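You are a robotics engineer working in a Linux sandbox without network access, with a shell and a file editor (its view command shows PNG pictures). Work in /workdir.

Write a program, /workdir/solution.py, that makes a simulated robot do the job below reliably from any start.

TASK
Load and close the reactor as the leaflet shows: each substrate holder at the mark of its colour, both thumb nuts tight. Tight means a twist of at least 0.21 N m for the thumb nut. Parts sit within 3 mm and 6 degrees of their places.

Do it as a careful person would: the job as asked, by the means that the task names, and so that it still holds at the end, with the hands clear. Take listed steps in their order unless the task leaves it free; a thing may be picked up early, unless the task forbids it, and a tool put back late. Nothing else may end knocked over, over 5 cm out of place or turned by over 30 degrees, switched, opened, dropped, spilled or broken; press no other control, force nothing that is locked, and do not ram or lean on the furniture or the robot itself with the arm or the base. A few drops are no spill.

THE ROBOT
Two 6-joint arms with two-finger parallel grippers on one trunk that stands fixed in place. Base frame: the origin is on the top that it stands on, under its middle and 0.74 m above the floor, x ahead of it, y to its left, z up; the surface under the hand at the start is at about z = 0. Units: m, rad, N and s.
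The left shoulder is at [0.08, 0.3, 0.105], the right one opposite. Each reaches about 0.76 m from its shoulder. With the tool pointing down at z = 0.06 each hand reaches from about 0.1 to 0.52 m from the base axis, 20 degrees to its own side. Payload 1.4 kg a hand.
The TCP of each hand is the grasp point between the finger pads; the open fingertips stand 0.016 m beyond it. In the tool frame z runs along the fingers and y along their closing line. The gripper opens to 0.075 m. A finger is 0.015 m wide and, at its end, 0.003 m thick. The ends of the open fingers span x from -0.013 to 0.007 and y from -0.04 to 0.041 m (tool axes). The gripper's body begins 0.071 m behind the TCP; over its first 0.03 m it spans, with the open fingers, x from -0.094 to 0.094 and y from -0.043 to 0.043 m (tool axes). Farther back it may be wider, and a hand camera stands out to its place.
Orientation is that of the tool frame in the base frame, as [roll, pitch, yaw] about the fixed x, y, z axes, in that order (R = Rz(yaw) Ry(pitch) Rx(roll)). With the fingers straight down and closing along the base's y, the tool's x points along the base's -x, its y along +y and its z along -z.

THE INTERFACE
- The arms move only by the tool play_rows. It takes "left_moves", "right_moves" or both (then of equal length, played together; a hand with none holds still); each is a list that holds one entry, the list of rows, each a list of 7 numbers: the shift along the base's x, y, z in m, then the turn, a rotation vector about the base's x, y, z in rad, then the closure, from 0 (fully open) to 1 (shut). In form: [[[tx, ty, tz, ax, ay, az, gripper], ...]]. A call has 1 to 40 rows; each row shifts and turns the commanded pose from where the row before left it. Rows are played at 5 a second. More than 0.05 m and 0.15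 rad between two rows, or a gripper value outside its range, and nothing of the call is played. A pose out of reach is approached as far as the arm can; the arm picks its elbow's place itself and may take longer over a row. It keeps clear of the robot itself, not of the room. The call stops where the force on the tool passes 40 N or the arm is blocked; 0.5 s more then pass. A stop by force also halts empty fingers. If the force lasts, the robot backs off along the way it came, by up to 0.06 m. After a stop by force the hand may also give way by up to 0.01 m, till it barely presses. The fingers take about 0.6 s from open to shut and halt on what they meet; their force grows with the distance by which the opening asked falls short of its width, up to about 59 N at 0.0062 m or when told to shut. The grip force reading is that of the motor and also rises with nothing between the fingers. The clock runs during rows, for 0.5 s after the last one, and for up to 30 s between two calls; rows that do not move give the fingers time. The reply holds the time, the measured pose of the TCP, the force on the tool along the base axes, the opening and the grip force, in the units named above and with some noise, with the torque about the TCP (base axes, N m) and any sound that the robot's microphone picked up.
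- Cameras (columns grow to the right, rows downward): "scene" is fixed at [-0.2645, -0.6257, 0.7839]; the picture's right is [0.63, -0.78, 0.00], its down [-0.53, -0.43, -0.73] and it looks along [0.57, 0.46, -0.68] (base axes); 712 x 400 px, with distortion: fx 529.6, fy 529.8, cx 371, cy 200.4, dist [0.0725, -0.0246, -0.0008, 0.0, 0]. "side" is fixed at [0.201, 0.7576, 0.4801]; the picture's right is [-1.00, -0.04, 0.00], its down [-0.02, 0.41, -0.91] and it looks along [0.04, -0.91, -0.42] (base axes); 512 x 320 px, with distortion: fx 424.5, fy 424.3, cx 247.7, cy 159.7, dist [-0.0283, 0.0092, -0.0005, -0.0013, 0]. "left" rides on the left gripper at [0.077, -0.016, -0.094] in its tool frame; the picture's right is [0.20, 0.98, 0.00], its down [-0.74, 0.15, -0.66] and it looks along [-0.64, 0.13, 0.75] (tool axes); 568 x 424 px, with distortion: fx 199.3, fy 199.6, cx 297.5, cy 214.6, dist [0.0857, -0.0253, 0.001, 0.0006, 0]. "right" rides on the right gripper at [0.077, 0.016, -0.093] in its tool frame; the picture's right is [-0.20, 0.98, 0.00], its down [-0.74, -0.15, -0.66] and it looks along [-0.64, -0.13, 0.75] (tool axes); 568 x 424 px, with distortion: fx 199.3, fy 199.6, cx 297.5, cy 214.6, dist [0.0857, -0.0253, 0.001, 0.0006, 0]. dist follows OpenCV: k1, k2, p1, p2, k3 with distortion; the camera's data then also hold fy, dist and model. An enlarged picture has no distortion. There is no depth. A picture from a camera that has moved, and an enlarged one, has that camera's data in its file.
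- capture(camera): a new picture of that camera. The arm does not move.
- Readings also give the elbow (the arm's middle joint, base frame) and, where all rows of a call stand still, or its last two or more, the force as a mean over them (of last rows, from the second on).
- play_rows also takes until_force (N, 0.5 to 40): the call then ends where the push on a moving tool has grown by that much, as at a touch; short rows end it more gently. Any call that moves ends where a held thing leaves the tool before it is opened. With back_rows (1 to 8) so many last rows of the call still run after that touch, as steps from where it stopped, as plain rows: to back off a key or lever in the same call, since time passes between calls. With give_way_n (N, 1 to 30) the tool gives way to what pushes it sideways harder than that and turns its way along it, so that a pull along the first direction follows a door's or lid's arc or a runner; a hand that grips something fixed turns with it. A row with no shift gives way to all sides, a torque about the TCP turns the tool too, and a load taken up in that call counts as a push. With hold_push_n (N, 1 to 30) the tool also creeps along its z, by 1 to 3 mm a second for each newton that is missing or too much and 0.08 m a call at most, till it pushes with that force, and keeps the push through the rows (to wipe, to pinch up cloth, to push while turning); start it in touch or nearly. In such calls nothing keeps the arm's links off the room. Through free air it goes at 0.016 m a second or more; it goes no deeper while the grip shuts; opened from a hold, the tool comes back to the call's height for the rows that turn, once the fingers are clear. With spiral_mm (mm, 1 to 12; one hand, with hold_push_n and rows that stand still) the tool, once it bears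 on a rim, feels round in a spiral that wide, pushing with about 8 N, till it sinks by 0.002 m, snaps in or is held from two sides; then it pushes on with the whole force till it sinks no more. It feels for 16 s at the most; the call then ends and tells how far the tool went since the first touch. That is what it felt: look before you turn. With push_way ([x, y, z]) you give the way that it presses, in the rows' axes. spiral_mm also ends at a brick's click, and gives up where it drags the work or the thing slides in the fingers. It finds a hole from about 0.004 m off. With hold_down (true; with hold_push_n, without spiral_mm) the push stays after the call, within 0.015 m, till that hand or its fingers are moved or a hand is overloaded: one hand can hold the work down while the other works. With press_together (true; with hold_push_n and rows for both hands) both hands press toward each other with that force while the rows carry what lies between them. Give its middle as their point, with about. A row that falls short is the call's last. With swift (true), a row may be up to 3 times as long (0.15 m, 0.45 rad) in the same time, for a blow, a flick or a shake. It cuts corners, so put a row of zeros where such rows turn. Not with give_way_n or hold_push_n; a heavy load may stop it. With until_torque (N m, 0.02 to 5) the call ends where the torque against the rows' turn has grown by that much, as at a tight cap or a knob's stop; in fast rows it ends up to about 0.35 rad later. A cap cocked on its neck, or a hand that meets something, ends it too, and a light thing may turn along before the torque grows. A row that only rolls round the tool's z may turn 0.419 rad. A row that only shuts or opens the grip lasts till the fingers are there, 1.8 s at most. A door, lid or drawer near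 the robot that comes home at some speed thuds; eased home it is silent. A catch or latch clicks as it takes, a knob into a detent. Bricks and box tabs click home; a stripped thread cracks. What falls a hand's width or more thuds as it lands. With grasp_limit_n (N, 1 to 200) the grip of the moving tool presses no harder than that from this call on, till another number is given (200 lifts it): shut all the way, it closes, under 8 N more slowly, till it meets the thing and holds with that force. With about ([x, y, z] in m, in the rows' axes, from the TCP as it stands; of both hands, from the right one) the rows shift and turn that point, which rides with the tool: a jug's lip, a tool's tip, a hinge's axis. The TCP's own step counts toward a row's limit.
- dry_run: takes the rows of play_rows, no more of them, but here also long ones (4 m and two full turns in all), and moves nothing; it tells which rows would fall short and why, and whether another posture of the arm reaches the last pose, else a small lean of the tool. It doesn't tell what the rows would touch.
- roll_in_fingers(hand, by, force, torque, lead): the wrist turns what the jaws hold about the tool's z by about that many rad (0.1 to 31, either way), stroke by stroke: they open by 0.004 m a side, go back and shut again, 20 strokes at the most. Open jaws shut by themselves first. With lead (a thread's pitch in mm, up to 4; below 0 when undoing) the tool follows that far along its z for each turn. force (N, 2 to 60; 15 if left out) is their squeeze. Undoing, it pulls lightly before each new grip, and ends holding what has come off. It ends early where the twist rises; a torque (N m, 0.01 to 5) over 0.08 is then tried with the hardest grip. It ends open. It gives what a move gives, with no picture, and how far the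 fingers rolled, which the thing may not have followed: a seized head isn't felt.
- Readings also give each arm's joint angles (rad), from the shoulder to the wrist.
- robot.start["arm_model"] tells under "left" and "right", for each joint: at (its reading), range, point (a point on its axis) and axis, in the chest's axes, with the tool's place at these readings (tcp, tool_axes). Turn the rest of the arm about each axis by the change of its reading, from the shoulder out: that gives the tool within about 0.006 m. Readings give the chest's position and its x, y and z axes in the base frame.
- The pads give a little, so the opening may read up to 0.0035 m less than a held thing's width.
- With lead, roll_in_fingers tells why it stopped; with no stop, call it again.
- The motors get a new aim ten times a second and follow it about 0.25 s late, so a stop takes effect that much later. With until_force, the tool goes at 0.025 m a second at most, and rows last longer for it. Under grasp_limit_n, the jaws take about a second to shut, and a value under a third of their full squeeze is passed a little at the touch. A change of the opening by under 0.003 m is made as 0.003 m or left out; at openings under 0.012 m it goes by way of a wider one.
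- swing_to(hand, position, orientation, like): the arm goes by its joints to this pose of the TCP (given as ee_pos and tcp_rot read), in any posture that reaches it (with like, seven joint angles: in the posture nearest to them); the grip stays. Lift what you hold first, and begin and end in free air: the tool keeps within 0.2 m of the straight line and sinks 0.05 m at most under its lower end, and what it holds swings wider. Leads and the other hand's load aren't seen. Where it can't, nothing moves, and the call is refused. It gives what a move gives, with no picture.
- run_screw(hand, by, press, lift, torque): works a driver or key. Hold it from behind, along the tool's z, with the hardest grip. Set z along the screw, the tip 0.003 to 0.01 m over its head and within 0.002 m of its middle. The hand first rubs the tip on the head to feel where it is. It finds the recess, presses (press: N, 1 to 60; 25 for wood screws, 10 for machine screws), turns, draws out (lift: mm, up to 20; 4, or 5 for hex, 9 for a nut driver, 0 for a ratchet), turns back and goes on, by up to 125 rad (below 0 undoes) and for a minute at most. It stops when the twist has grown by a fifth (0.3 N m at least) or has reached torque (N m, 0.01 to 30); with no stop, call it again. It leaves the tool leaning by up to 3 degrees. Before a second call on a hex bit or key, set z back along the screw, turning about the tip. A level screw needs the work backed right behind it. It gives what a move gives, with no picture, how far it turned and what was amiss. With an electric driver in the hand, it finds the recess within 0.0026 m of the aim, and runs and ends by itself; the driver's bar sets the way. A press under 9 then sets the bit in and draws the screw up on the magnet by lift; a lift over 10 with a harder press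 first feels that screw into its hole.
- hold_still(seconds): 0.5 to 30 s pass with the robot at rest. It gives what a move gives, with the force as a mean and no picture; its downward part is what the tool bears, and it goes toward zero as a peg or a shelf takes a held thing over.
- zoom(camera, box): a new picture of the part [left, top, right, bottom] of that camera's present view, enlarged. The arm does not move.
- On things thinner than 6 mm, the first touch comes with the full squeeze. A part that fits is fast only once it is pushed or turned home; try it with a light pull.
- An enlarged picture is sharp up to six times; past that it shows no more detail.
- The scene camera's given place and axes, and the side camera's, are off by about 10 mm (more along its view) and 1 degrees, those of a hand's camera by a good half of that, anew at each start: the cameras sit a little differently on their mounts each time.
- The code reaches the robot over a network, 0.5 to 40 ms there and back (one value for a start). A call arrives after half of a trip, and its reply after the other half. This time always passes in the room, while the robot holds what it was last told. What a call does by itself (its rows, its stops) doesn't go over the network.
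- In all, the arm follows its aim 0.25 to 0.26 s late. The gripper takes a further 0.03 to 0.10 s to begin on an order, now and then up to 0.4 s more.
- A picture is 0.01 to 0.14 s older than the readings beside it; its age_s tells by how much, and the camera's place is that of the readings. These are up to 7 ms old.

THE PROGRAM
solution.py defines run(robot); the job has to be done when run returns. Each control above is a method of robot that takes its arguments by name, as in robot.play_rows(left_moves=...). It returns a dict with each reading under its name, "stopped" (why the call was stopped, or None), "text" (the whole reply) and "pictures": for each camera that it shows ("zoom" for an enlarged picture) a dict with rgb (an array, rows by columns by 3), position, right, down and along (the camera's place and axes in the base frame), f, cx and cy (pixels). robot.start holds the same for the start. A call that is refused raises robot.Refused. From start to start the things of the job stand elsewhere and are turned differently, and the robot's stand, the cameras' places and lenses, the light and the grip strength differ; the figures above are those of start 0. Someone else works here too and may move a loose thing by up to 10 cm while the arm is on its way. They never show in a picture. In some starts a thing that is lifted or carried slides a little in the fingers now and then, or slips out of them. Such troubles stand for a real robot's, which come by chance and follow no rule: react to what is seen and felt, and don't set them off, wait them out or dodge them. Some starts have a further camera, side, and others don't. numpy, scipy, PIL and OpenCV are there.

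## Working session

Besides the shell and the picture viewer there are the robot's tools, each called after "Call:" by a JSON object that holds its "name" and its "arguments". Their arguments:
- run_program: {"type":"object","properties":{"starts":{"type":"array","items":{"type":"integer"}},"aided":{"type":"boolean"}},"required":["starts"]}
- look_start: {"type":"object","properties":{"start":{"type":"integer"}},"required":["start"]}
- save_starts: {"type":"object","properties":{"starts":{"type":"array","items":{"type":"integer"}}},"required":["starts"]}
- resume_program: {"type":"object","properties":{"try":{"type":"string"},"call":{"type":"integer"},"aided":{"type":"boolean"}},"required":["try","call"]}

Start 0 reads:
time: 0.0
left_ee_pos: [0.396, 0.2946, 0.1209]
left_tcp_rot: [-3.129, -0.015, -3.14]
left_contact_force: [0.3, 0.4, 0.7]
left_moment: [-0.01, -0.03, 0.0]
left_width: 0.075
left_finger_force: 0.2
left_joint angles: [0.009, 0.438, 0.0, 1.307, 1.412, 1.559, 0.01]
left_elbow: [0.1922, 0.2992, 0.344]
right_ee_pos: [0.3981, -0.295, 0.1208]
right_tcp_rot: [3.133, -0.025, 3.138]
right_contact_force: [0.5, 0.0, -0.5]
right_moment: [0.0, -0.03, 0.01]
right_width: 0.075
right_finger_force: 0.1
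right_joint angles: [0.009, 0.456, 0.0, 1.285, 1.426, 1.562, 0.012]
right_elbow: [0.1961, -0.299, 0.3421]
chest position: [-0.0002, 0.0, 0.1052]
chest axes: [[1.0, 0.0, 0.0], [0.0, 1.0, 0.0], [0.0, 0.0, 1.0]]
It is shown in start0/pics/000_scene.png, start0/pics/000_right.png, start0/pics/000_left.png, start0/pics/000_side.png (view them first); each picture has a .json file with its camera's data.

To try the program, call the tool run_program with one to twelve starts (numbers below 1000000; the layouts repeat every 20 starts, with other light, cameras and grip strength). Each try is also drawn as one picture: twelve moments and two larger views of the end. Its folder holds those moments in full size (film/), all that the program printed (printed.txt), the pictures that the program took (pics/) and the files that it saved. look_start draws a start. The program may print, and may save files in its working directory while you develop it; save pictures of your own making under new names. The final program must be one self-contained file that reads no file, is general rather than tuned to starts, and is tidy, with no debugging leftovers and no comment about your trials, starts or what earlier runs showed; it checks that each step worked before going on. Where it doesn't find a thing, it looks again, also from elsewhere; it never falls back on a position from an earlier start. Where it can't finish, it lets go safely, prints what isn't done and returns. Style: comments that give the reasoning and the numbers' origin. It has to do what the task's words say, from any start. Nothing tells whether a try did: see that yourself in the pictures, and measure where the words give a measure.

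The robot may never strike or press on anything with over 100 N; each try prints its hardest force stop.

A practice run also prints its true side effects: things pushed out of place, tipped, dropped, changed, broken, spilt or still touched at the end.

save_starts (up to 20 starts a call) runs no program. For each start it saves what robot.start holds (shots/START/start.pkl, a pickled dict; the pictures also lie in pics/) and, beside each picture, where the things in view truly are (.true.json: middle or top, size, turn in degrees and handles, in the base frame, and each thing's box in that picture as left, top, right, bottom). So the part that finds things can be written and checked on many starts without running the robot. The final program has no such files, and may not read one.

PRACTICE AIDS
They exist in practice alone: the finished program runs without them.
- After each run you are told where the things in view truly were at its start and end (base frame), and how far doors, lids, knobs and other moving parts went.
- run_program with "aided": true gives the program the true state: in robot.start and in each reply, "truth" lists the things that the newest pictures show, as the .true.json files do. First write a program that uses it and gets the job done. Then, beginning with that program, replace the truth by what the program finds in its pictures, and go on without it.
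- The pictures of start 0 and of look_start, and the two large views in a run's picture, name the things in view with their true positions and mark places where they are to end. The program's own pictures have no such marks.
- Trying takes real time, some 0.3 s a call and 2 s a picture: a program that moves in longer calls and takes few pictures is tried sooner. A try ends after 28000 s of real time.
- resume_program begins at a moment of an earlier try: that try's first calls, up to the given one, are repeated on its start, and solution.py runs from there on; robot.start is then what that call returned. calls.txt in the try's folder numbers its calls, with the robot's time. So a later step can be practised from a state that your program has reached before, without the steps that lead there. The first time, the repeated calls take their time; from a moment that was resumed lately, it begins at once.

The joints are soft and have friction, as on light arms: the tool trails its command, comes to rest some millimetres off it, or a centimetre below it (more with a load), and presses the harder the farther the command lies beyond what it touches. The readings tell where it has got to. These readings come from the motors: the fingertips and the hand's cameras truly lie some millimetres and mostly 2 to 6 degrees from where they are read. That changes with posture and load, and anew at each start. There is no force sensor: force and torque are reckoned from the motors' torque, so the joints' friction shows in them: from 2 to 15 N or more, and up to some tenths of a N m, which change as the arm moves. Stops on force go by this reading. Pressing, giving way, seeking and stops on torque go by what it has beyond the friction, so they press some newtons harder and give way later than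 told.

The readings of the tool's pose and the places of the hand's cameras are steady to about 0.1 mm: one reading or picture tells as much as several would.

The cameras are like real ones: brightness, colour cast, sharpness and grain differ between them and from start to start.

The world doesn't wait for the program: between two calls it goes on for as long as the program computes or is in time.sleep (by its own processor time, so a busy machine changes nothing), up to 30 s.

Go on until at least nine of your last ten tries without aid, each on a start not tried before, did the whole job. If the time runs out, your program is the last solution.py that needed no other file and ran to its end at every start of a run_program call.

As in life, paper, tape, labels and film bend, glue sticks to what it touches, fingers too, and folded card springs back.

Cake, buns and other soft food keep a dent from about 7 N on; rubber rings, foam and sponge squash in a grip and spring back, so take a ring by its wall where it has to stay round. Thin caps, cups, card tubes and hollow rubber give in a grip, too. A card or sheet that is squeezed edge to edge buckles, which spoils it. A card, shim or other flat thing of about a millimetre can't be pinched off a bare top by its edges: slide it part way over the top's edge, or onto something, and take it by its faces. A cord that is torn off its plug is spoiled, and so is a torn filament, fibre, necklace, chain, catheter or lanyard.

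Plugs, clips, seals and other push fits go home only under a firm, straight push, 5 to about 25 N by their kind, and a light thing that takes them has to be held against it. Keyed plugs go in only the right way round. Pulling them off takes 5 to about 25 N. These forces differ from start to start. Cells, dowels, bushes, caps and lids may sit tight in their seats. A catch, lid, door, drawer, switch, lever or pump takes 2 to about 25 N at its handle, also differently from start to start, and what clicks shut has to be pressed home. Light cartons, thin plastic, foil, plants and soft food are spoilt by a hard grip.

```bash
cd /workdir; ls -laR . | head -50; cat start0/pics/*.json; nproc; free -g; python3 -c "import cv2, scipy, numpy; print(cv2.__version__, scipy.__version__, numpy.__version__)"
```

```text
.:
total 16
drwxr-xr-x  4 agent agent 4096 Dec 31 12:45 .
drwxr-xr-x 22 root  root  4096 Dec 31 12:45 ..
drwxr-xr-x  2 agent agent 4096 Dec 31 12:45 pics
drwxr-xr-x  3 agent agent 4096 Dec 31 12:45 start0

./pics:
total 8
drwxr-xr-x 2 agent agent 4096 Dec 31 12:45 .
drwxr-xr-x 4 agent agent 4096 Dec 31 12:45 ..

./start0:
total 12
drwxr-xr-x 3 agent agent 4096 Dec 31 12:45 .
drwxr-xr-x 4 agent agent 4096 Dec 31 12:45 ..
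drwxr-xr-x 2 agent agent 4096 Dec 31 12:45 pics

./start0/pics:
total 1288
drwxr-xr-x 2 agent agent   4096 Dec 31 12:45 .
drwxr-xr-x 3 agent agent   4096 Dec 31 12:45 ..
-rw-r--r-- 1 agent agent    276 Jan  1  1970 000_left.json
-rw-r--r-- 1 agent agent 346506 Jan  1  1970 000_left.png
-rw-r--r-- 1 agent agent    276 Jan  1  1970 000_right.json
-rw-r--r-- 1 agent agent 319662 Jan  1  1970 000_right.png
-rw-r--r-- 1 agent agent    275 Jan  1  1970 000_scene.json
-rw-r--r-- 1 agent agent 385838 Jan  1  1970 000_scene.png
-rw-r--r-- 1 agent agent    278 Jan  1  1970 000_side.json
-rw-r--r-- 1 agent agent 230466 Jan  1  1970 000_side.png
{"position": [0.3208, 0.2783, 0.2159], "right": [-0.2063, 0.9785, -0.0085], "down": [0.7488, 0.1635, 0.6422], "along": [0.6298, 0.1261, -0.7665], "f": 199.3, "cx": 297.5, "cy": 214.6, "fy": 199.6, "dist": [0.0857, -0.0253, 0.001, 0.0006, 0], "model": "radial", "age_s": 0.036}{"position": [0.3224, -0.2799, 0.2162], "right": [0.2052, 0.9788, 0.0033], "down": [0.7542, -0.1602, 0.6368], "along": [0.6238, -0.1281, -0.771], "f": 199.3, "cx": 297.5, "cy": 214.6, "fy": 199.6, "dist": [0.0857, -0.0253, 0.001, 0.0006, 0], "model": "radial", "age_s": 0.035}{"position": [-0.2645, -0.6257, 0.7839], "right": [0.631, -0.7758, 0.0], "down": [-0.5304, -0.4314, -0.7298], "along": [0.5662, 0.4605, -0.6837], "f": 529.6, "cx": 371.0, "cy": 200.4, "fy": 529.8, "dist": [0.0725, -0.0246, -0.0008, 0.0, 0], "model": "radial", "age_s": 0.025}{"position": [0.201, 0.7576, 0.4801], "right": [-0.9991, -0.0421, 0.0], "down": [-0.0175, 0.4149, -0.9097], "along": [0.0383, -0.9089, -0.4152], "f": 424.5, "cx": 247.7, "cy": 159.7, "fy": 424.3, "dist": [-0.0283, 0.0092, -0.0005, -0.0013, 0], "model": "radial", "age_s": 0.038}2
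               total        used        free      shared  buff/cache   available
Mem:               3           0           3           0           0           3
Swap:              0           0           0
4.12.0 1.16.1 2.3.5
```

View /workdir/start0/pics/000_scene.png

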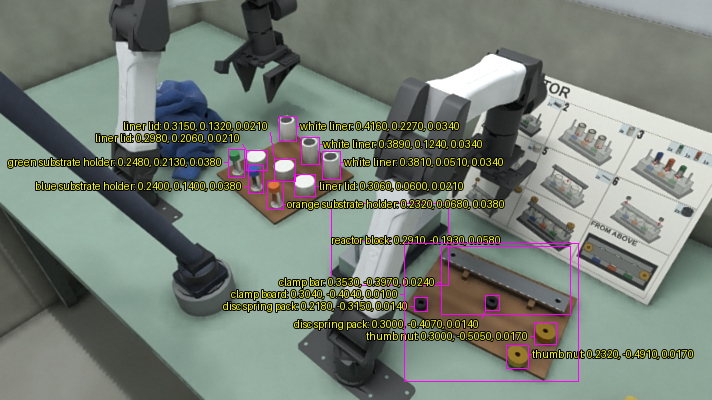

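View /workdir/start0/pics/000_right.png

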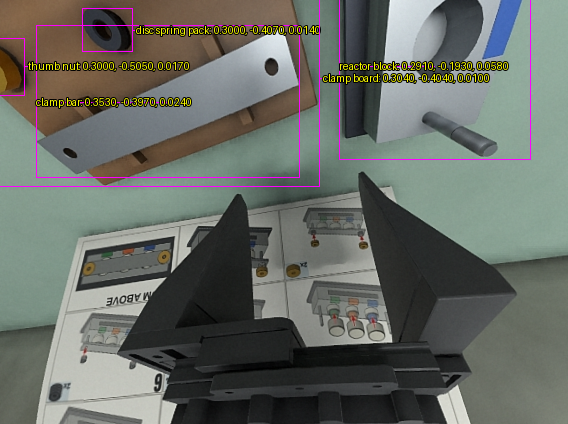

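View /workdir/start0/pics/000_left.png

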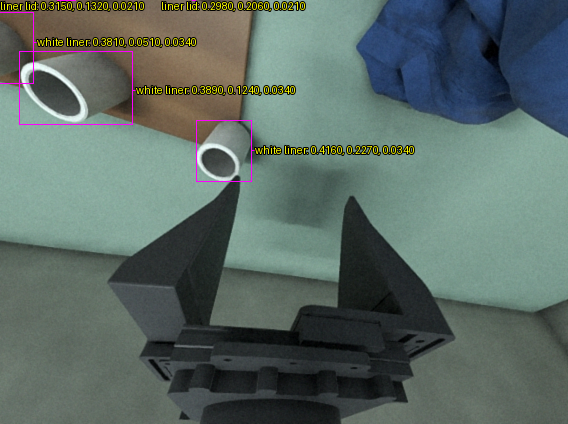

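View /workdir/start0/pics/000_side.png

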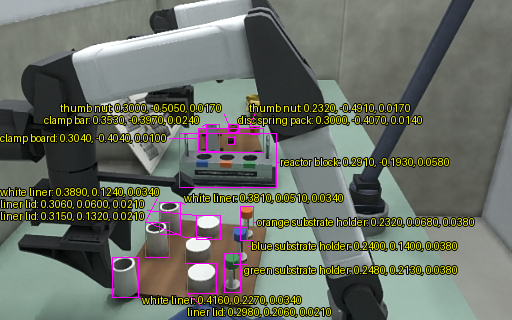

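Call:
{"name": "save_starts", "arguments": {"starts": [0,1,2,3,4,5,6,7,8,9,10,11,12,13,14,15,16,17,18,19]}}

```text
shots/0: start.pkl, pics/000_scene.true.json, pics/000_right.true.json, pics/000_left.true.json, pics/000_side.true.json
shots/1: start.pkl, pics/000_scene.true.json, pics/000_right.true.json, pics/000_left.true.json, pics/000_side.true.json
shots/2: start.pkl, pics/000_scene.true.json, pics/000_right.true.json, pics/000_left.true.json, pics/000_side.true.json
shots/3: start.pkl, pics/000_scene.true.json, pics/000_right.true.json, pics/000_left.true.json, pics/000_side.true.json
shots/4: start.pkl, pics/000_scene.true.json, pics/000_right.true.json, pics/000_left.true.json, pics/000_side.true.json
shots/5: start.pkl, pics/000_scene.true.json, pics/000_right.true.json, pics/000_left.true.json, pics/000_side.true.json
shots/6: start.pkl, pics/000_scene.true.json, pics/000_right.true.json, pics/000_left.true.json, pics/000_side.true.json
shots/7: start.pkl, pics/000_scene.true.json, pics/000_right.true.json, pics/000_left.true.json, pics/000_side.true.json
shots/8: start.pkl, pics/000_scene.true.json, pics/000_right.true.json, pics/000_left.true.json, pics/000_side.true.json
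shots/9: start.pkl, pics/000_scene.true.json, pics/000_right.true.json, pics/000_left.true.json, pics/000_side.true.json
shots/10: start.pkl, pics/000_scene.true.json, pics/000_right.true.json, pics/000_left.true.json, pics/000_side.true.json
shots/11: start.pkl, pics/000_scene.true.json, pics/000_right.true.json, pics/000_left.true.json, pics/000_side.true.json
shots/12: start.pkl, pics/000_scene.true.json, pics/000_right.true.json, pics/000_left.true.json, pics/000_side.true.json
shots/13: start.pkl, pics/000_scene.true.json, pics/000_right.true.json, pics/000_left.true.json, pics/000_side.true.json
shots/14: start.pkl, pics/000_scene.true.json, pics/000_right.true.json, pics/000_left.true.json, pics/000_side.true.json
shots/15: start.pkl, pics/000_scene.true.json, pics/000_right.true.json, pics/000_left.true.json, pics/000_side.true.json
shots/16: start.pkl, pics/000_scene.true.json, pics/000_right.true.json, pics/000_left.true.json, pics/000_side.true.json
shots/17: start.pkl, pics/000_scene.true.json, pics/000_right.true.json, pics/000_left.true.json, pics/000_side.true.json
shots/18: start.pkl, pics/000_scene.true.json, pics/000_right.true.json, pics/000_left.true.json, pics/000_side.true.json
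shots/19: start.pkl, pics/000_scene.true.json, pics/000_right.true.json, pics/000_left.true.json, pics/000_side.true.json
```

```bash
cd /workdir; ls shots/0 shots/0/pics; cat shots/0/pics/000_scene.true.json; echo; python3 -c "
import pickle
d=pickle.load(open('shots/0/start.pkl','rb'))
for k,v in d.items():
    if k=='pictures':
        for c,p in v.items(): print(c,{a:(b if a!='rgb' else b.shape) for a,b in p.items()})
    else: print(k,':',v)
"
```

```text
shots/0:
pics
start.pkl

shots/0/pics:
000_left.json
000_left.png
000_left.true.json
000_right.json
000_right.png
000_right.true.json
000_scene.json
000_scene.png
000_scene.true.json
000_side.json
000_side.png
000_side.true.json
{"time_s": 0.0, "things": [{"name": "reactor block", "centre": [0.291, -0.193, 0.058], "size": [0.24, 0.1, 0.116], "yaw": 179.0, "tilt": 0, "foot_top_z": [0.0, 0.116], "box": [331, 203, 448, 285]}, {"name": "white liner", "centre": [0.416, 0.227, 0.034], "size": [0.036, 0.036, 0.052], "yaw": 11.0, "tilt": 0, "foot_top_z": [0.008, 0.06], "box": [279, 116, 296, 141]}, {"name": "blue substrate holder", "centre": [0.24, 0.14, 0.038], "size": [0.026, 0.026, 0.06], "yaw": -96.0, "tilt": 0, "foot_top_z": [0.008, 0.068], "box": [248, 165, 263, 193]}, {"name": "liner lid", "centre": [0.298, 0.206, 0.021], "size": [0.044, 0.044, 0.025], "yaw": -179.0, "tilt": 0, "foot_top_z": [0.008, 0.033], "box": [246, 150, 267, 170]}, {"name": "white liner", "centre": [0.389, 0.124, 0.034], "size": [0.036, 0.036, 0.052], "yaw": -96.0, "tilt": 0, "foot_top_z": [0.008, 0.06], "box": [301, 137, 319, 164]}, {"name": "orange substrate holder", "centre": [0.232, 0.068, 0.038], "size": [0.026, 0.026, 0.06], "yaw": -96.0, "tilt": 0, "foot_top_z": [0.008, 0.068], "box": [267, 181, 283, 209]}, {"name": "liner lid", "centre":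 [0.315, 0.132, 0.021], "size": [0.044, 0.044, 0.025], "yaw": -96.0, "tilt": 0, "foot_top_z": [0.008, 0.033], "box": [274, 159, 295, 181]}, {"name": "white liner", "centre": [0.381, 0.051, 0.034], "size": [0.036, 0.036, 0.052], "yaw": -96.0, "tilt": 0, "foot_top_z": [0.008, 0.06], "box": [322, 151, 340, 179]}, {"name": "green substrate holder", "centre": [0.248, 0.213, 0.038], "size": [0.026, 0.026, 0.06], "yaw": -96.0, "tilt": 0, "foot_top_z": [0.008, 0.068], "box": [228, 149, 244, 177]}, {"name": "liner lid", "centre": [0.306, 0.06, 0.021], "size": [0.044, 0.044, 0.025], "yaw": -96.0, "tilt": 0, "foot_top_z": [0.008, 0.033], "box": [294, 174, 315, 196]}, {"name": "clamp bar", "centre": [0.353, -0.397, 0.024], "size": [0.228, 0.034, 0.007], "yaw": -82.0, "tilt": 0, "foot_top_z": [0.02, 0.027], "box": [441, 246, 570, 314]}, {"name": "disc spring pack", "centre": [0.218, -0.315, 0.014], "size": [0.022, 0.022, 0.012], "yaw": -123.0, "tilt": 0, "foot_top_z": [0.008, 0.02], "box": [414, 297, 427, 311]}, {"name": "disc spring pack", "centre": [0.3, -0.407, 0.014], "size": [0.022, 0.022, 0.012], "yaw": -101.0, "tilt": 0, "foot_top_z": [0.008, 0.02], "box": [485, 295, 499, 310]}, {"name": "thumb nut", "centre": [0.232, -0.491, 0.017], "size": [0.032, 0.032, 0.017], "yaw": -163.0, "tilt": 0, "foot_top_z": [0.008, 0.025], "box": [506, 345, 528, 368]}, {"name": "thumb nut", "centre": [0.3, -0.505, 0.017], "size": [0.032, 0.032, 0.017], "yaw": -16.0, "tilt": 0, "foot_top_z": [0.008, 0.025], "box": [534, 322, 556, 344]}, {"name": "clamp board", "centre": [0.304, -0.404, 0.01], "size": [0.25, 0.18, 0.02], "yaw": -82.0, "tilt": 0, "foot_top_z": [0.0, 0.02], "box": [404, 243, 578, 381]}]}
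stopped : None
text : time: 0.0
left_ee_pos: [0.396, 0.2946, 0.1209]
left_tcp_rot: [-3.129, -0.015, -3.14]
left_contact_force: [0.3, 0.4, 0.7]
left_moment: [-0.01, -0.03, 0.0]
left_width: 0.075
left_finger_force: 0.2
left_joint angles: [0.009, 0.438, 0.0, 1.307, 1.412, 1.559, 0.01]
left_elbow: [0.1922, 0.2992, 0.344]
right_ee_pos: [0.3981, -0.295, 0.1208]
right_tcp_rot: [3.133, -0.025, 3.138]
right_contact_force: [0.5, 0.0, -0.5]
right_moment: [0.0, -0.03, 0.01]
right_width: 0.075
right_finger_force: 0.1
right_joint angles: [0.009, 0.456, 0.0, 1.285, 1.426, 1.562, 0.012]
right_elbow: [0.1961, -0.299, 0.3421]
chest position: [-0.0002, 0.0, 0.1052]
chest axes: [[1.0, 0.0, 0.0], [0.0, 1.0, 0.0], [0.0, 0.0, 1.0]]
time : 0.0
left_ee_pos : [0.396, 0.2946, 0.1209]
left_tcp_rot : [-3.129, -0.015, -3.14]
left_contact_force : [0.3, 0.4, 0.7]
left_moment : [-0.01, -0.03, 0.0]
left_width : 0.075
left_finger_force : 0.2
left_joint angles : [0.009, 0.438, 0.0, 1.307, 1.412, 1.559, 0.01]
left_elbow : [0.1922, 0.2992, 0.344]
right_ee_pos : [0.3981, -0.295, 0.1208]
right_tcp_rot : [3.133, -0.025, 3.138]
right_contact_force : [0.5, 0.0, -0.5]
right_moment : [0.0, -0.03, 0.01]
right_width : 0.075
right_finger_force : 0.1
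right_joint angles : [0.009, 0.456, 0.0, 1.285, 1.426, 1.562, 0.012]
right_elbow : [0.1961, -0.299, 0.3421]
chest position : [-0.0002, 0.0, 0.1052]
chest axes : [[1.0, 0.0, 0.0], [0.0, 1.0, 0.0], [0.0, 0.0, 1.0]]
scene {'position': array([-0.2645, -0.6257,  0.7839]), 'right': array([ 0.631 , -0.7758,  0.    ]), 'down': array([-0.5304, -0.4314, -0.7298]), 'along': array([ 0.5662,  0.4605, -0.6837]), 'f': 529.6, 'cx': 371.0, 'cy': 200.4, 'fy': 529.8, 'dist': array([ 0.0725, -0.0246, -0.0008,  0.    ,  0.    ]), 'model': 'radial', 'age_s': 0.025, 'rgb': (400, 712, 3)}
right {'position': array([ 0.3224, -0.2799,  0.2162]), 'right': array([0.2052, 0.9788, 0.0033]), 'down': array([ 0.7542, -0.1602,  0.6368]), 'along': array([ 0.6238, -0.1281, -0.771 ]), 'f': 199.3, 'cx': 297.5, 'cy': 214.6, 'fy': 199.6, 'dist': array([ 0.0857, -0.0253,  0.001 ,  0.0006,  0.    ]), 'model': 'radial', 'age_s': 0.035, 'rgb': (424, 568, 3)}
left {'position': array([0.3208, 0.2783, 0.2159]), 'right': array([-0.2063,  0.9785, -0.0085]), 'down': array([0.7488, 0.1635, 0.6422]), 'along': array([ 0.6298,  0.1261, -0.7665]), 'f': 199.3, 'cx': 297.5, 'cy': 214.6, 'fy': 199.6, 'dist': array([ 0.0857, -0.0253,  0.001 ,  0.0006,  0.    ]), 'model': 'radial', 'age_s': 0.036, 'rgb': (424, 568, 3)}
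side {'position': array([0.201 , 0.7576, 0.4801]), 'right': array([-0.9991, -0.0421,  0.    ]), 'down': array([-0.0175,  0.4149, -0.9097]), 'along': array([ 0.0383, -0.9089, -0.4152]), 'f': 424.5, 'cx': 247.7, 'cy': 159.7, 'fy': 424.3, 'dist': array([-0.0283,  0.0092, -0.0005, -0.0013,  0.    ]), 'model': 'radial', 'age_s': 0.038, 'rgb': (320, 512, 3)}
arm_model : {'left': {'at': [0.0089, 0.43878, 0.0, 1.3069, 1.41197, 1.55875, 0.0103], 'range': [[-2.58309, 3.01942], [-1.53589, 2.05949], [0.0, 0.0], [0.03491, 3.05433], [-1.53589, 1.53589], [0.03491, 3.10669], [-2.05949, 2.05949]], 'point': [[0.06, 0.3, -0.0409], [0.08, 0.2998, 0.0], [0.08, 0.2998, 0.0], [0.1922, 0.2988, 0.239], [0.4439, 0.2965, 0.2555], [0.4822, 0.2962, 0.1808], [0.4421, 0.2961, 0.1462]], 'axis': [[0.0, 0.0, -1.0], [0.009, 1.0, 0.0], [0.0, 0.0, 0.0], [0.009, 1.0, 0.0], [0.009, 1.0, 0.0], [0.9998, -0.009, -0.0161], [0.0162, 0.0119, 0.9998]], 'slides': [False, False, False, False, False, False, False], 'tcp': [0.396, 0.2945, 0.0159], 'tool_axes': [[-0.9999, -0.0013, 0.0162], [-0.0015, 0.9999, -0.0118], [-0.0162, -0.0119, -0.9998]]}, 'right': {'at': [0.00855, 0.45588, 0.0, 1.28421, 1.42576, 1.56155, 0.01239], 'range': [[-2.58309, 3.01942], [-1.53589, 2.05949], [0.0, 0.0], [0.03491, 3.05433], [-1.53589, 1.53589], [0.03491, 3.10669], [-2.05949, 2.05949]], 'point': [[0.06, -0.3, -0.0409], [0.08, -0.2998, 0.0], [0.08, -0.2998, 0.0], [0.1962, -0.2988, 0.2371], [0.4478, -0.2967, 0.2549], [0.4855, -0.2964, 0.18], [0.4452, -0.2964, 0.1457]], 'axis': [[0.0, 0.0, 1.0], [-0.0085, 1.0, 0.0], [0.0, 0.0, 0.0], [-0.0085, 1.0, 0.0], [-0.0085, 1.0, 0.0], [-0.9997, -0.0085, 0.0242], [-0.0243, 0.009, -0.9997]], 'slides': [False, False, False, False, False, False, False], 'tcp': [0.398, -0.295, 0.0158], 'tool_axes': [[-0.9997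, 0.0039, 0.0243], [0.0041, 1.0, 0.0089], [-0.0243, 0.009, -0.9997]]}}
```

```bash
cd /workdir; python3 -c "
import json,glob
for s in range(20):
    th={}
    print('--- start',s)
    seen=[]
    for c in ['scene','side','left','right']:
        try: d=json.load(open(f'shots/{s}/pics/000_{c}.true.json'))
        except: print('no',c); continue
        for t in d['things']:
            k=(t['name'],tuple(t['centre']))
            if k not in th: th[k]=(t,[c])
            else: th[k][1].append(c)
    for k,(t,c) in sorted(th.items()):
        ex={a:b for a,b in t.items() if a not in ('name','centre','size','yaw','tilt','foot_top_z','box')}
        if s<3: print(t['name'],t['centre'],t['size'],t['yaw'],t['tilt'],t['foot_top_z'],ex,c)
        elif t['name'] in ('reactor block','clamp bar','clamp board') or ex: print(t['name'],t['centre'],t['size'],t['yaw'],ex)
    print(len(th),sorted(set((t['name'],tuple(t['size'])) for t,c in th.values() if t['name'] not in ('reactor block','clamp bar','clamp board'))))
"
python3 -c "
from PIL import Image
import pickle
for j in range(2):
  W=Image.new('RGB',(712*2,400*3))
  for i in range(6):
    s=i+6*j
    d=pickle.load(open(f'/workdir/shots/{s}/start.pkl','rb'))
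    im=Image.fromarray(d['pictures']['scene']['rgb']); print(im.size)
    W.paste(im,(712*(i%2),400*(i//2)))
  W.save(f'/workdir/pics/m{j}.png')
"
```

```text
--- start 0
blue substrate holder [0.24, 0.14, 0.038] [0.026, 0.026, 0.06] -96.0 0 [0.008, 0.068] {} ['scene', 'side', 'left', 'right']
clamp bar [0.353, -0.397, 0.024] [0.228, 0.034, 0.007] -82.0 0 [0.02, 0.027] {} ['scene', 'side', 'left', 'right']
clamp board [0.304, -0.404, 0.01] [0.25, 0.18, 0.02] -82.0 0 [0.0, 0.02] {} ['scene', 'side', 'left', 'right']
disc spring pack [0.218, -0.315, 0.014] [0.022, 0.022, 0.012] -123.0 0 [0.008, 0.02] {} ['scene', 'side', 'left', 'right']
disc spring pack [0.3, -0.407, 0.014] [0.022, 0.022, 0.012] -101.0 0 [0.008, 0.02] {} ['scene', 'side', 'left', 'right']
green substrate holder [0.248, 0.213, 0.038] [0.026, 0.026, 0.06] -96.0 0 [0.008, 0.068] {} ['scene', 'side', 'left', 'right']
liner lid [0.298, 0.206, 0.021] [0.044, 0.044, 0.025] -179.0 0 [0.008, 0.033] {} ['scene', 'side', 'left', 'right']
liner lid [0.306, 0.06, 0.021] [0.044, 0.044, 0.025] -96.0 0 [0.008, 0.033] {} ['scene', 'side', 'left', 'right']
liner lid [0.315, 0.132, 0.021] [0.044, 0.044, 0.025] -96.0 0 [0.008, 0.033] {} ['scene', 'side', 'left', 'right']
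orange substrate holder [0.232, 0.068, 0.038] [0.026, 0.026, 0.06] -96.0 0 [0.008, 0.068] {} ['scene', 'side', 'left', 'right']
reactor block [0.291, -0.193, 0.058] [0.24, 0.1, 0.116] 179.0 0 [0.0, 0.116] {} ['scene', 'side', 'left', 'right']
thumb nut [0.232, -0.491, 0.017] [0.032, 0.032, 0.017] -163.0 0 [0.008, 0.025] {} ['scene', 'side', 'left', 'right']
thumb nut [0.3, -0.505, 0.017] [0.032, 0.032, 0.017] -16.0 0 [0.008, 0.025] {} ['scene', 'side', 'left', 'right']
white liner [0.381, 0.051, 0.034] [0.036, 0.036, 0.052] -96.0 0 [0.008, 0.06] {} ['scene', 'side', 'left', 'right']
white liner [0.389, 0.124, 0.034] [0.036, 0.036, 0.052] -96.0 0 [0.008, 0.06] {} ['scene', 'side', 'left', 'right']
white liner [0.416, 0.227, 0.034] [0.036, 0.036, 0.052] 11.0 0 [0.008, 0.06] {} ['scene', 'side', 'left', 'right']
16 [('blue substrate holder', (0.026, 0.026, 0.06)), ('disc spring pack', (0.022, 0.022, 0.012)), ('green substrate holder', (0.026, 0.026, 0.06)), ('liner lid', (0.044, 0.044, 0.025)), ('orange substrate holder', (0.026, 0.026, 0.06)), ('thumb nut', (0.032, 0.032, 0.017)), ('white liner', (0.036, 0.036, 0.052))]
--- start 1
blue substrate holder [0.224, 0.197, 0.038] [0.026, 0.026, 0.06] -35.0 0 [0.008, 0.068] {} ['scene', 'side', 'left', 'right']
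clamp bar [0.345, -0.385, 0.024] [0.228, 0.034, 0.007] -90.0 0 [0.02, 0.027] {} ['scene', 'side', 'left', 'right']
disc spring pack [0.255, -0.295, 0.014] [0.022, 0.022, 0.012] -90.0 0 [0.008, 0.02] {} ['scene', 'side', 'left', 'right']
disc spring pack [0.405, -0.306, 0.006] [0.022, 0.022, 0.012] -21.0 0 [0.0, 0.012] {} ['scene', 'side', 'left', 'right']
green substrate holder [0.23, 0.243, 0.038] [0.026, 0.026, 0.06] -90.0 0 [0.008, 0.068] {} ['scene', 'side', 'left', 'right']
liner lid [0.285, 0.256, 0.021] [0.044, 0.044, 0.025] 108.0 0 [0.008, 0.033] {} ['scene', 'side', 'left', 'right']
liner lid [0.305, 0.097, 0.021] [0.044, 0.044, 0.025] -90.0 0 [0.008, 0.033] {} ['scene', 'side', 'left', 'right']
liner lid [0.305, 0.17, 0.021] [0.044, 0.044, 0.025] -90.0 0 [0.008, 0.033] {} ['scene', 'side', 'left', 'right']
orange substrate holder [0.23, 0.097, 0.038] [0.026, 0.026, 0.06] -90.0 0 [0.008, 0.068] {} ['scene', 'side', 'left', 'right']
reactor block [0.323, -0.102, 0.058] [0.24, 0.1, 0.116] 71.0 0 [0.0, 0.116] {} ['scene', 'side', 'left', 'right']
reactor leaflet [0.562, -0.307, 0.133] [0.42, 0.193, 0.265] -84.0 0 [0.0, 0.265] {} ['scene', 'side', 'left', 'right']
thumb nut [0.198, -0.37, 0.013] [0.032, 0.032, 0.017] -31.0 46 [-0.008, 0.034] {} ['scene', 'side', 'left', 'right']
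thumb nut [0.286, -0.479, 0.017] [0.032, 0.032, 0.017] -145.0 0 [0.008, 0.025] {} ['scene', 'side', 'left', 'right']
white liner [0.367, 0.278, 0.034] [0.036, 0.036, 0.052] 39.0 0 [0.008, 0.06] {} ['scene', 'side', 'left', 'right']
white liner [0.38, 0.186, 0.034] [0.036, 0.036, 0.052] -94.0 0 [0.008, 0.06] {} ['scene', 'side', 'left', 'right']
white liner [0.458, 0.127, 0.018] [0.036, 0.036, 0.052] 95.0 90 [-0.003, 0.038] {} ['scene', 'side', 'left', 'right']
16 [('blue substrate holder', (0.026, 0.026, 0.06)), ('disc spring pack', (0.022, 0.022, 0.012)), ('green substrate holder', (0.026, 0.026, 0.06)), ('liner lid', (0.044, 0.044, 0.025)), ('orange substrate holder', (0.026, 0.026, 0.06)), ('reactor leaflet', (0.42, 0.193, 0.265)), ('thumb nut', (0.032, 0.032, 0.017)), ('white liner', (0.036, 0.036, 0.052))]
--- start 2
blue substrate holder [0.286, 0.221, 0.038] [0.026, 0.026, 0.06] -89.0 0 [0.008, 0.068] {} ['scene', 'side', 'left', 'right']
clamp bar [0.402, -0.336, 0.024] [0.228, 0.034, 0.007] -87.0 0 [0.02, 0.027] {} ['scene', 'side', 'left', 'right']
clamp board [0.352, -0.338, 0.01] [0.25, 0.18, 0.02] -87.0 0 [0.0, 0.02] {} ['scene', 'side', 'left', 'right']
disc spring pack [0.246, -0.267, 0.006] [0.022, 0.022, 0.012] 36.0 0 [0.0, 0.012] {} ['scene', 'side', 'left', 'right']
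disc spring pack [0.317, -0.221, 0.014] [0.022, 0.022, 0.012] -43.0 0 [0.008, 0.02] {} ['scene', 'side', 'left', 'right']
green substrate holder [0.3, 0.282, 0.038] [0.026, 0.026, 0.06] 150.0 0 [0.008, 0.068] {} ['scene', 'side', 'left', 'right']
liner lid [0.361, 0.222, 0.021] [0.044, 0.044, 0.025] -89.0 0 [0.008, 0.033] {} ['scene', 'side', 'left', 'right']
liner lid [0.362, 0.149, 0.021] [0.044, 0.044, 0.025] -89.0 0 [0.008, 0.033] {} ['scene', 'side', 'left', 'right']
liner lid [0.379, 0.296, 0.021] [0.044, 0.044, 0.025] -89.0 0 [0.008, 0.033] {} ['scene', 'side', 'left', 'right']
orange substrate holder [0.271, 0.147, 0.038] [0.026, 0.026, 0.06] 171.0 0 [0.008, 0.068] {} ['scene', 'side', 'left', 'right']
reactor block [0.339, -0.022, 0.058] [0.24, 0.1, 0.116] 13.0 0 [0.0, 0.116] {} ['scene', 'side', 'left', 'right']
thumb nut [0.243, -0.328, 0.009] [0.032, 0.032, 0.017] -18.0 0 [0.0, 0.017] {} ['scene', 'side', 'left', 'right']
thumb nut [0.316, -0.43, 0.017] [0.032, 0.032, 0.017] -87.0 0 [0.008, 0.025] {} ['scene', 'side', 'left', 'right']
white liner [0.434, 0.251, 0.034] [0.036, 0.036, 0.052] -6.0 0 [0.008, 0.06] {} ['scene', 'side', 'left', 'right']
white liner [0.437, 0.15, 0.034] [0.036, 0.036, 0.052] -89.0 0 [0.008, 0.06] {} ['scene', 'side', 'left', 'right']
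white liner [0.461, 0.328, 0.034] [0.036, 0.036, 0.052] 66.0 0 [0.008, 0.06] {} ['scene', 'side', 'left', 'right']
16 [('blue substrate holder', (0.026, 0.026, 0.06)), ('disc spring pack', (0.022, 0.022, 0.012)), ('green substrate holder', (0.026, 0.026, 0.06)), ('liner lid', (0.044, 0.044, 0.025)), ('orange substrate holder', (0.026, 0.026, 0.06)), ('thumb nut', (0.032, 0.032, 0.017)), ('white liner', (0.036, 0.036, 0.052))]
--- start 3
clamp bar [0.31, -0.372, 0.024] [0.228, 0.034, 0.007] -87.0 {}
reactor block [0.298, -0.094, 0.058] [0.24, 0.1, 0.116] -88.0 {}
16 [('blue substrate holder', (0.026, 0.026, 0.06)), ('disc spring pack', (0.022, 0.022, 0.012)), ('green substrate holder', (0.026, 0.026, 0.06)), ('liner lid', (0.044, 0.044, 0.025)), ('orange substrate holder', (0.026, 0.026, 0.06)), ('reactor leaflet', (0.42, 0.193, 0.265)), ('thumb nut', (0.032, 0.032, 0.017)), ('white liner', (0.036, 0.036, 0.052))]
--- start 4
clamp bar [0.336, -0.426, 0.024] [0.228, 0.034, 0.007] -90.0 {}
reactor block [0.273, -0.151, 0.058] [0.24, 0.1, 0.116] -6.0 {}
16 [('blue substrate holder', (0.026, 0.026, 0.06)), ('disc spring pack', (0.022, 0.022, 0.012)), ('green substrate holder', (0.026, 0.026, 0.06)), ('liner board', (0.22, 0.22, 0.008)), ('liner lid', (0.044, 0.044, 0.025)), ('orange substrate holder', (0.026, 0.026, 0.06)), ('thumb nut', (0.032, 0.032, 0.017)), ('white liner', (0.036, 0.036, 0.052))]
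--- start 5
clamp bar [0.41, -0.336, 0.024] [0.228, 0.034, 0.007] -94.0 {}
clamp board [0.36, -0.333, 0.01] [0.25, 0.18, 0.02] -94.0 {}
reactor block [0.348, -0.086, 0.058] [0.24, 0.1, 0.116] -2.0 {}
16 [('blue substrate holder', (0.026, 0.026, 0.06)), ('disc spring pack', (0.022, 0.022, 0.012)), ('green substrate holder', (0.026, 0.026, 0.06)), ('liner lid', (0.044, 0.044, 0.025)), ('orange substrate holder', (0.026, 0.026, 0.06)), ('thumb nut', (0.032, 0.032, 0.017)), ('white liner', (0.036, 0.036, 0.052))]
--- start 6
clamp bar [0.371, -0.383, 0.024] [0.228, 0.034, 0.007] -89.0 {}
reactor block [0.26, -0.101, 0.058] [0.24, 0.1, 0.116] 121.0 {}
16 [('blue substrate holder', (0.026, 0.026, 0.06)), ('disc spring pack', (0.022, 0.022, 0.012)), ('green substrate holder', (0.026, 0.026, 0.06)), ('liner lid', (0.044, 0.044, 0.025)), ('orange substrate holder', (0.026, 0.026, 0.06)), ('reactor leaflet', (0.42, 0.193, 0.265)), ('thumb nut', (0.032, 0.032, 0.017)), ('white liner', (0.036, 0.036, 0.052))]
--- start 7
clamp bar [0.395, -0.285, 0.024] [0.228, 0.034, 0.007] -90.0 {}
reactor block [0.324, 0.018, 0.058] [0.24, 0.1, 0.116] -168.0 {}
16 [('blue substrate holder', (0.026, 0.026, 0.06)), ('disc spring pack', (0.022, 0.022, 0.012)), ('green substrate holder', (0.026, 0.026, 0.06)), ('liner board', (0.22, 0.22, 0.008)), ('liner lid', (0.044, 0.044, 0.025)), ('orange substrate holder', (0.026, 0.026, 0.06)), ('thumb nut', (0.032, 0.032, 0.017)), ('white liner', (0.036, 0.036, 0.052))]
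--- start 8
clamp bar [0.411, -0.327, 0.024] [0.228, 0.034, 0.007] -86.0 {}
clamp board [0.361, -0.331, 0.01] [0.25, 0.18, 0.02] -86.0 {}
reactor block [0.326, -0.048, 0.058] [0.24, 0.1, 0.116] 94.0 {}
16 [('blue substrate holder', (0.026, 0.026, 0.06)), ('disc spring pack', (0.022, 0.022, 0.012)), ('green substrate holder', (0.026, 0.026, 0.06)), ('liner lid', (0.044, 0.044, 0.025)), ('orange substrate holder', (0.026, 0.026, 0.06)), ('thumb nut', (0.032, 0.032, 0.017)), ('white liner', (0.036, 0.036, 0.052))]
--- start 9
clamp bar [0.362, -0.371, 0.024] [0.228, 0.034, 0.007] -82.0 {}
clamp board [0.313, -0.378, 0.01] [0.25, 0.18, 0.02] -82.0 {}
reactor block [0.36, -0.052, 0.058] [0.24, 0.1, 0.116] -170.0 {}
16 [('blue substrate holder', (0.026, 0.026, 0.06)), ('disc spring pack', (0.022, 0.022, 0.012)), ('green substrate holder', (0.026, 0.026, 0.06)), ('liner lid', (0.044, 0.044, 0.025)), ('orange substrate holder', (0.026, 0.026, 0.06)), ('thumb nut', (0.032, 0.032, 0.017)), ('white liner', (0.036, 0.036, 0.052))]
--- start 10
(712, 400)
(712, 400)
(712, 400)
(712, 400)
(712, 400)
(712, 400)
(712, 400)
(712, 400)
(712, 400)
(712, 400)
(712, 400)
(712, 400)Traceback (most recent call last):
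  File "<string>", line 17, in <module>
    elif t['name'] in ('reactor block','clamp bar','clamp board') or ex: print(t['name'],t['centre'],t['size'],t['yaw'],ex)
                                                                                                     ~^^^^^^^^
KeyError: 'size'
```

View /workdir/pics/m0.png

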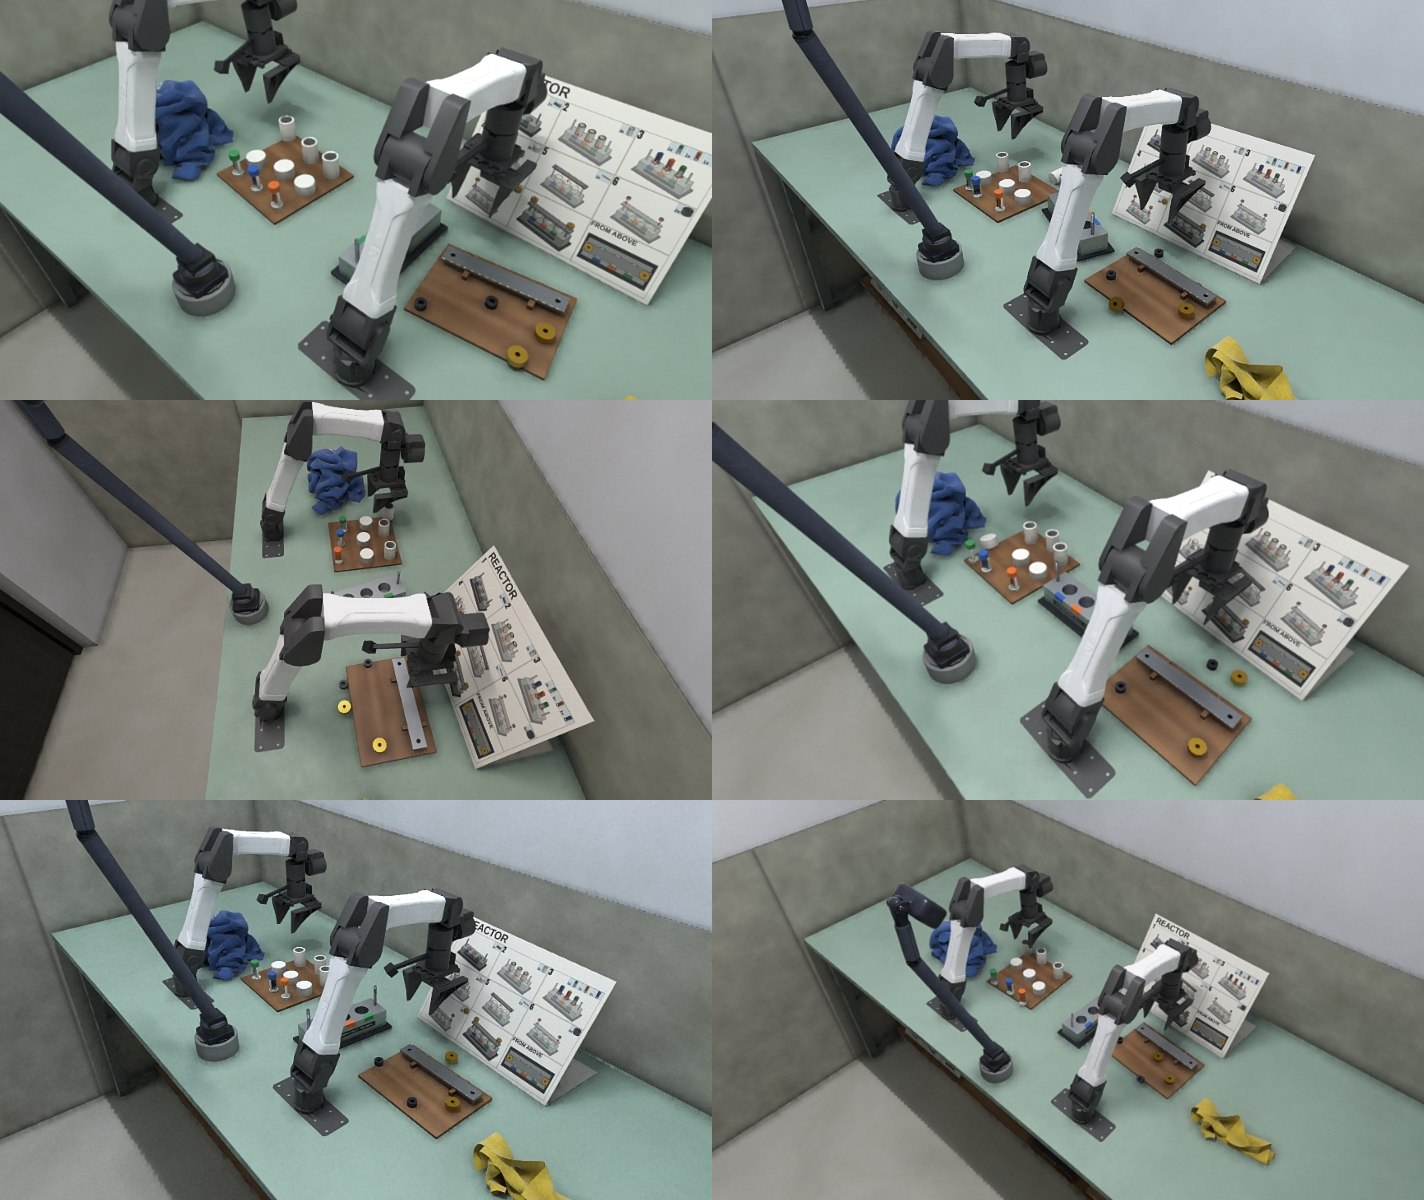

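```bash
cd /workdir; cat > lay.py <<'E'
import json,glob
def things(s):
    th={}
    for c in ['scene','side','left','right']:
        try: d=json.load(open(f'/workdir/shots/{s}/pics/000_{c}.true.json'))
        except: continue
        for t in d['things']:
            k=(t['name'],tuple(t.get('centre',t.get('top',()))))
            th.setdefault(k,t)
    return [t for k,t in sorted(th.items())]
E
python3 -c "
from lay import *
import os
for s in range(20):
    print('--- start',s, 'side' if os.path.exists(f'shots/{s}/pics/000_side.png') else '', len(things(s)))
    for t in things(s):
        if 'size' not in t: print({k:v for k,v in t.items() if k!='box'}); continue
        if t['tilt']!=0 or t['name'] in('reactor block','clamp bar'): print('  ',t['name'],t['centre'],t['yaw'],t['tilt'],t['foot_top_z'])
"
python3 -c "
from lay import *
import numpy as np, cv2
W=np.full((4*400,5*420,3),255,np.uint8)
col={'white liner':(150,150,150),'liner lid':(200,0,200),'blue substrate holder':(255,0,0),'green substrate holder':(0,160,0),'orange substrate holder':(0,128,255),'thumb nut':(0,200,200),'disc spring pack':(0,0,0)}
for s in range(20):
    im=np.full((400,420,3),255,np.uint8)
    P=lambda x,y:(int(200-y*380),int(330-x*380))
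    for t in things(s):
        if 'size' not in t: continue
        c=t['centre'];sz=t['size']
        if t['name'] in col: cv2.circle(im,P(*c[:2]),int(sz[0]/2*380),col[t['name']],-1 if t['tilt']==0 else 2)
        else:
            a=np.radians(t['yaw']);u=np.array([np.cos(a),np.sin(a)])*sz[0]/2;v=np.array([-np.sin(a),np.cos(a)])*sz[1]/2
            cv2.polylines(im,[np.array([P(*(np.array(c[:2])+i*u+j*v)) for i,j in((1,1),(1,-1),(-1,-1),(-1,1))])],True,(0,0,0))
    for y in(.3,-.3): cv2.circle(im,P(.06,y),8,(0,0,255),2)
    cv2.putText(im,str(s),(5,20),0,.7,(0,0,0)); cv2.rectangle(im,(0,0),(419,399),(0,0,0))
    W[400*(s//5):400*(s//5)+400,420*(s%5):420*(s%5)+420]=im
cv2.imwrite('pics/lay.png',W)
"
```

```text
--- start 0 side 16
   clamp bar [0.353, -0.397, 0.024] -82.0 0 [0.02, 0.027]
   reactor block [0.291, -0.193, 0.058] 179.0 0 [0.0, 0.116]
--- start 1 side 16
   clamp bar [0.345, -0.385, 0.024] -90.0 0 [0.02, 0.027]
   reactor block [0.323, -0.102, 0.058] 71.0 0 [0.0, 0.116]
   thumb nut [0.198, -0.37, 0.013] -31.0 46 [-0.008, 0.034]
   white liner [0.458, 0.127, 0.018] 95.0 90 [-0.003, 0.038]
--- start 2 side 16
   clamp bar [0.402, -0.336, 0.024] -87.0 0 [0.02, 0.027]
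   reactor block [0.339, -0.022, 0.058] 13.0 0 [0.0, 0.116]
--- start 3 side 16
   clamp bar [0.31, -0.372, 0.024] -87.0 0 [0.02, 0.027]
   liner lid [0.284, 0.288, 0.019] 27.0 18 [-0.002, 0.04]
   reactor block [0.298, -0.094, 0.058] -88.0 0 [0.0, 0.116]
--- start 4 side 16
   clamp bar [0.336, -0.426, 0.024] -90.0 0 [0.02, 0.027]
   reactor block [0.273, -0.151, 0.058] -6.0 0 [0.0, 0.116]
--- start 5 side 16
   clamp bar [0.41, -0.336, 0.024] -94.0 0 [0.02, 0.027]
   disc spring pack [0.262, -0.352, 0.011] -54.0 32 [-0.003, 0.024]
   reactor block [0.348, -0.086, 0.058] -2.0 0 [0.0, 0.116]
--- start 6 side 16
   clamp bar [0.371, -0.383, 0.024] -89.0 0 [0.02, 0.027]
   reactor block [0.26, -0.101, 0.058] 121.0 0 [0.0, 0.116]
--- start 7 side 16
   clamp bar [0.395, -0.285, 0.024] -90.0 0 [0.02, 0.027]
   disc spring pack [0.24, -0.186, 0.011] -85.0 90 [-0.003, 0.024]
   disc spring pack [0.246, -0.248, 0.01] -77.0 27 [-0.001, 0.022]
   green substrate holder [0.323, 0.414, 0.012] 179.0 91 [-0.004, 0.029]
   reactor block [0.324, 0.018, 0.058] -168.0 0 [0.0, 0.116]
   thumb nut [0.245, -0.357, 0.01] 166.0 10 [-0.002, 0.021]
--- start 8 side 16
   clamp bar [0.411, -0.327, 0.024] -86.0 0 [0.02, 0.027]
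   orange substrate holder [0.207, 0.15, 0.012] 91.0 91 [-0.005, 0.029]
   reactor block [0.326, -0.048, 0.058] 94.0 0 [0.0, 0.116]
--- start 9 side 16
   clamp bar [0.362, -0.371, 0.024] -82.0 0 [0.02, 0.027]
   reactor block [0.36, -0.052, 0.058] -170.0 0 [0.0, 0.116]
--- start 10 side 16
{'name': 'blue t-shirt', 'centre': [0.287, 0.423, 0.044], 'corners': [[0.222, 0.275, 0.007], [0.371, 0.322, 0.002], [0.35, 0.498, 0.061], [0.196, 0.494, 0.003]], 'top_z': 0.144, 'own_corners': [[0.193, 0.414, 0.003], [0.297, 0.441, 0.002], [0.206, 0.294, 0.012], [0.218, 0.482, 0.001]], 'lies_open': 0.12, 'neck': [0.397, 0.39, 0.005]}
   clamp bar [0.4, -0.443, 0.024] -88.0 0 [0.02, 0.027]
   disc spring pack [0.447, -0.422, 0.011] -139.0 30 [-0.002, 0.024]
   reactor block [0.354, -0.241, 0.058] -2.0 0 [0.0, 0.116]
   white liner [0.465, 0.271, 0.018] 178.0 90 [-0.007, 0.043]
   white liner [0.503, 0.096, 0.018] 82.0 90 [-0.004, 0.04]
--- start 11 side 16
   clamp bar [0.345, -0.385, 0.024] -90.0 0 [0.02, 0.027]
   disc spring pack [0.19, -0.346, 0.011] -83.0 90 [-0.003, 0.024]
   reactor block [0.272, -0.108, 0.058] 15.0 0 [0.0, 0.116]
--- start 12 side 16
   clamp bar [0.367, -0.429, 0.024] -89.0 0 [0.02, 0.027]
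   reactor block [0.318, -0.089, 0.058] -107.0 0 [0.0, 0.116]
--- start 13 side 16
   clamp bar [0.345, -0.335, 0.024] -90.0 0 [0.02, 0.027]
   liner lid [0.286, 0.339, 0.018] 175.0 17 [-0.001, 0.037]
   reactor block [0.295, -0.017, 0.058] -36.0 0 [0.0, 0.116]
   thumb nut [0.395, -0.366, 0.01] -51.0 9 [-0.002, 0.022]
--- start 14 side 16
   clamp bar [0.414, -0.266, 0.024] -82.0 0 [0.02, 0.027]
   reactor block [0.315, 0.008, 0.058] -127.0 0 [0.0, 0.116]
--- start 15 side 16
   clamp bar [0.369, -0.374, 0.024] -89.0 0 [0.02, 0.027]
   reactor block [0.256, -0.09, 0.058] -79.0 0 [0.0, 0.116]
   thumb nut [0.223, -0.437, 0.013] 131.0 38 [-0.008, 0.033]
--- start 16 side 16
   clamp bar [0.398, -0.303, 0.024] -84.0 0 [0.02, 0.027]
   green substrate holder [0.315, 0.367, 0.012] 174.0 91 [-0.004, 0.028]
   reactor block [0.341, -0.052, 0.058] -7.0 0 [0.0, 0.116]
   white liner [0.505, 0.341, 0.018] -87.0 90 [-0.004, 0.04]
--- start 17 side 16
{'name': 'blue t-shirt', 'centre': [0.287, 0.373, 0.044], 'corners': [[0.222, 0.225, 0.007], [0.371, 0.272, 0.002], [0.35, 0.448, 0.061], [0.196, 0.444, 0.003]], 'top_z': 0.144, 'own_corners': [[0.193, 0.364, 0.003], [0.297, 0.391, 0.002], [0.206, 0.244, 0.012], [0.218, 0.432, 0.001]], 'lies_open': 0.12, 'neck': [0.397, 0.34, 0.005]}
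   clamp bar [0.395, -0.485, 0.024] -90.0 0 [0.02, 0.027]
   reactor block [0.374, -0.206, 0.058] 100.0 0 [0.0, 0.116]
   thumb nut [0.248, -0.467, 0.013] -106.0 45 [-0.008, 0.034]
   white liner [0.503, 0.13, 0.018] -81.0 90 [-0.003, 0.038]
--- start 18 side 16
   clamp bar [0.395, -0.335, 0.024] -90.0 0 [0.02, 0.027]
   liner lid [0.252, 0.336, 0.017] -168.0 14 [-0.001, 0.036]
   reactor block [0.36, -0.057, 0.058] -122.0 0 [0.0, 0.116]
   white liner [0.506, 0.279, 0.018] 88.0 90 [-0.003, 0.038]
--- start 19 side 16
   clamp bar [0.388, -0.334, 0.024] -89.0 0 [0.02, 0.027]
   liner lid [0.328, 0.338, 0.019] -55.0 18 [-0.003, 0.04]
   reactor block [0.328, -0.044, 0.058] 78.0 0 [0.0, 0.116]
```

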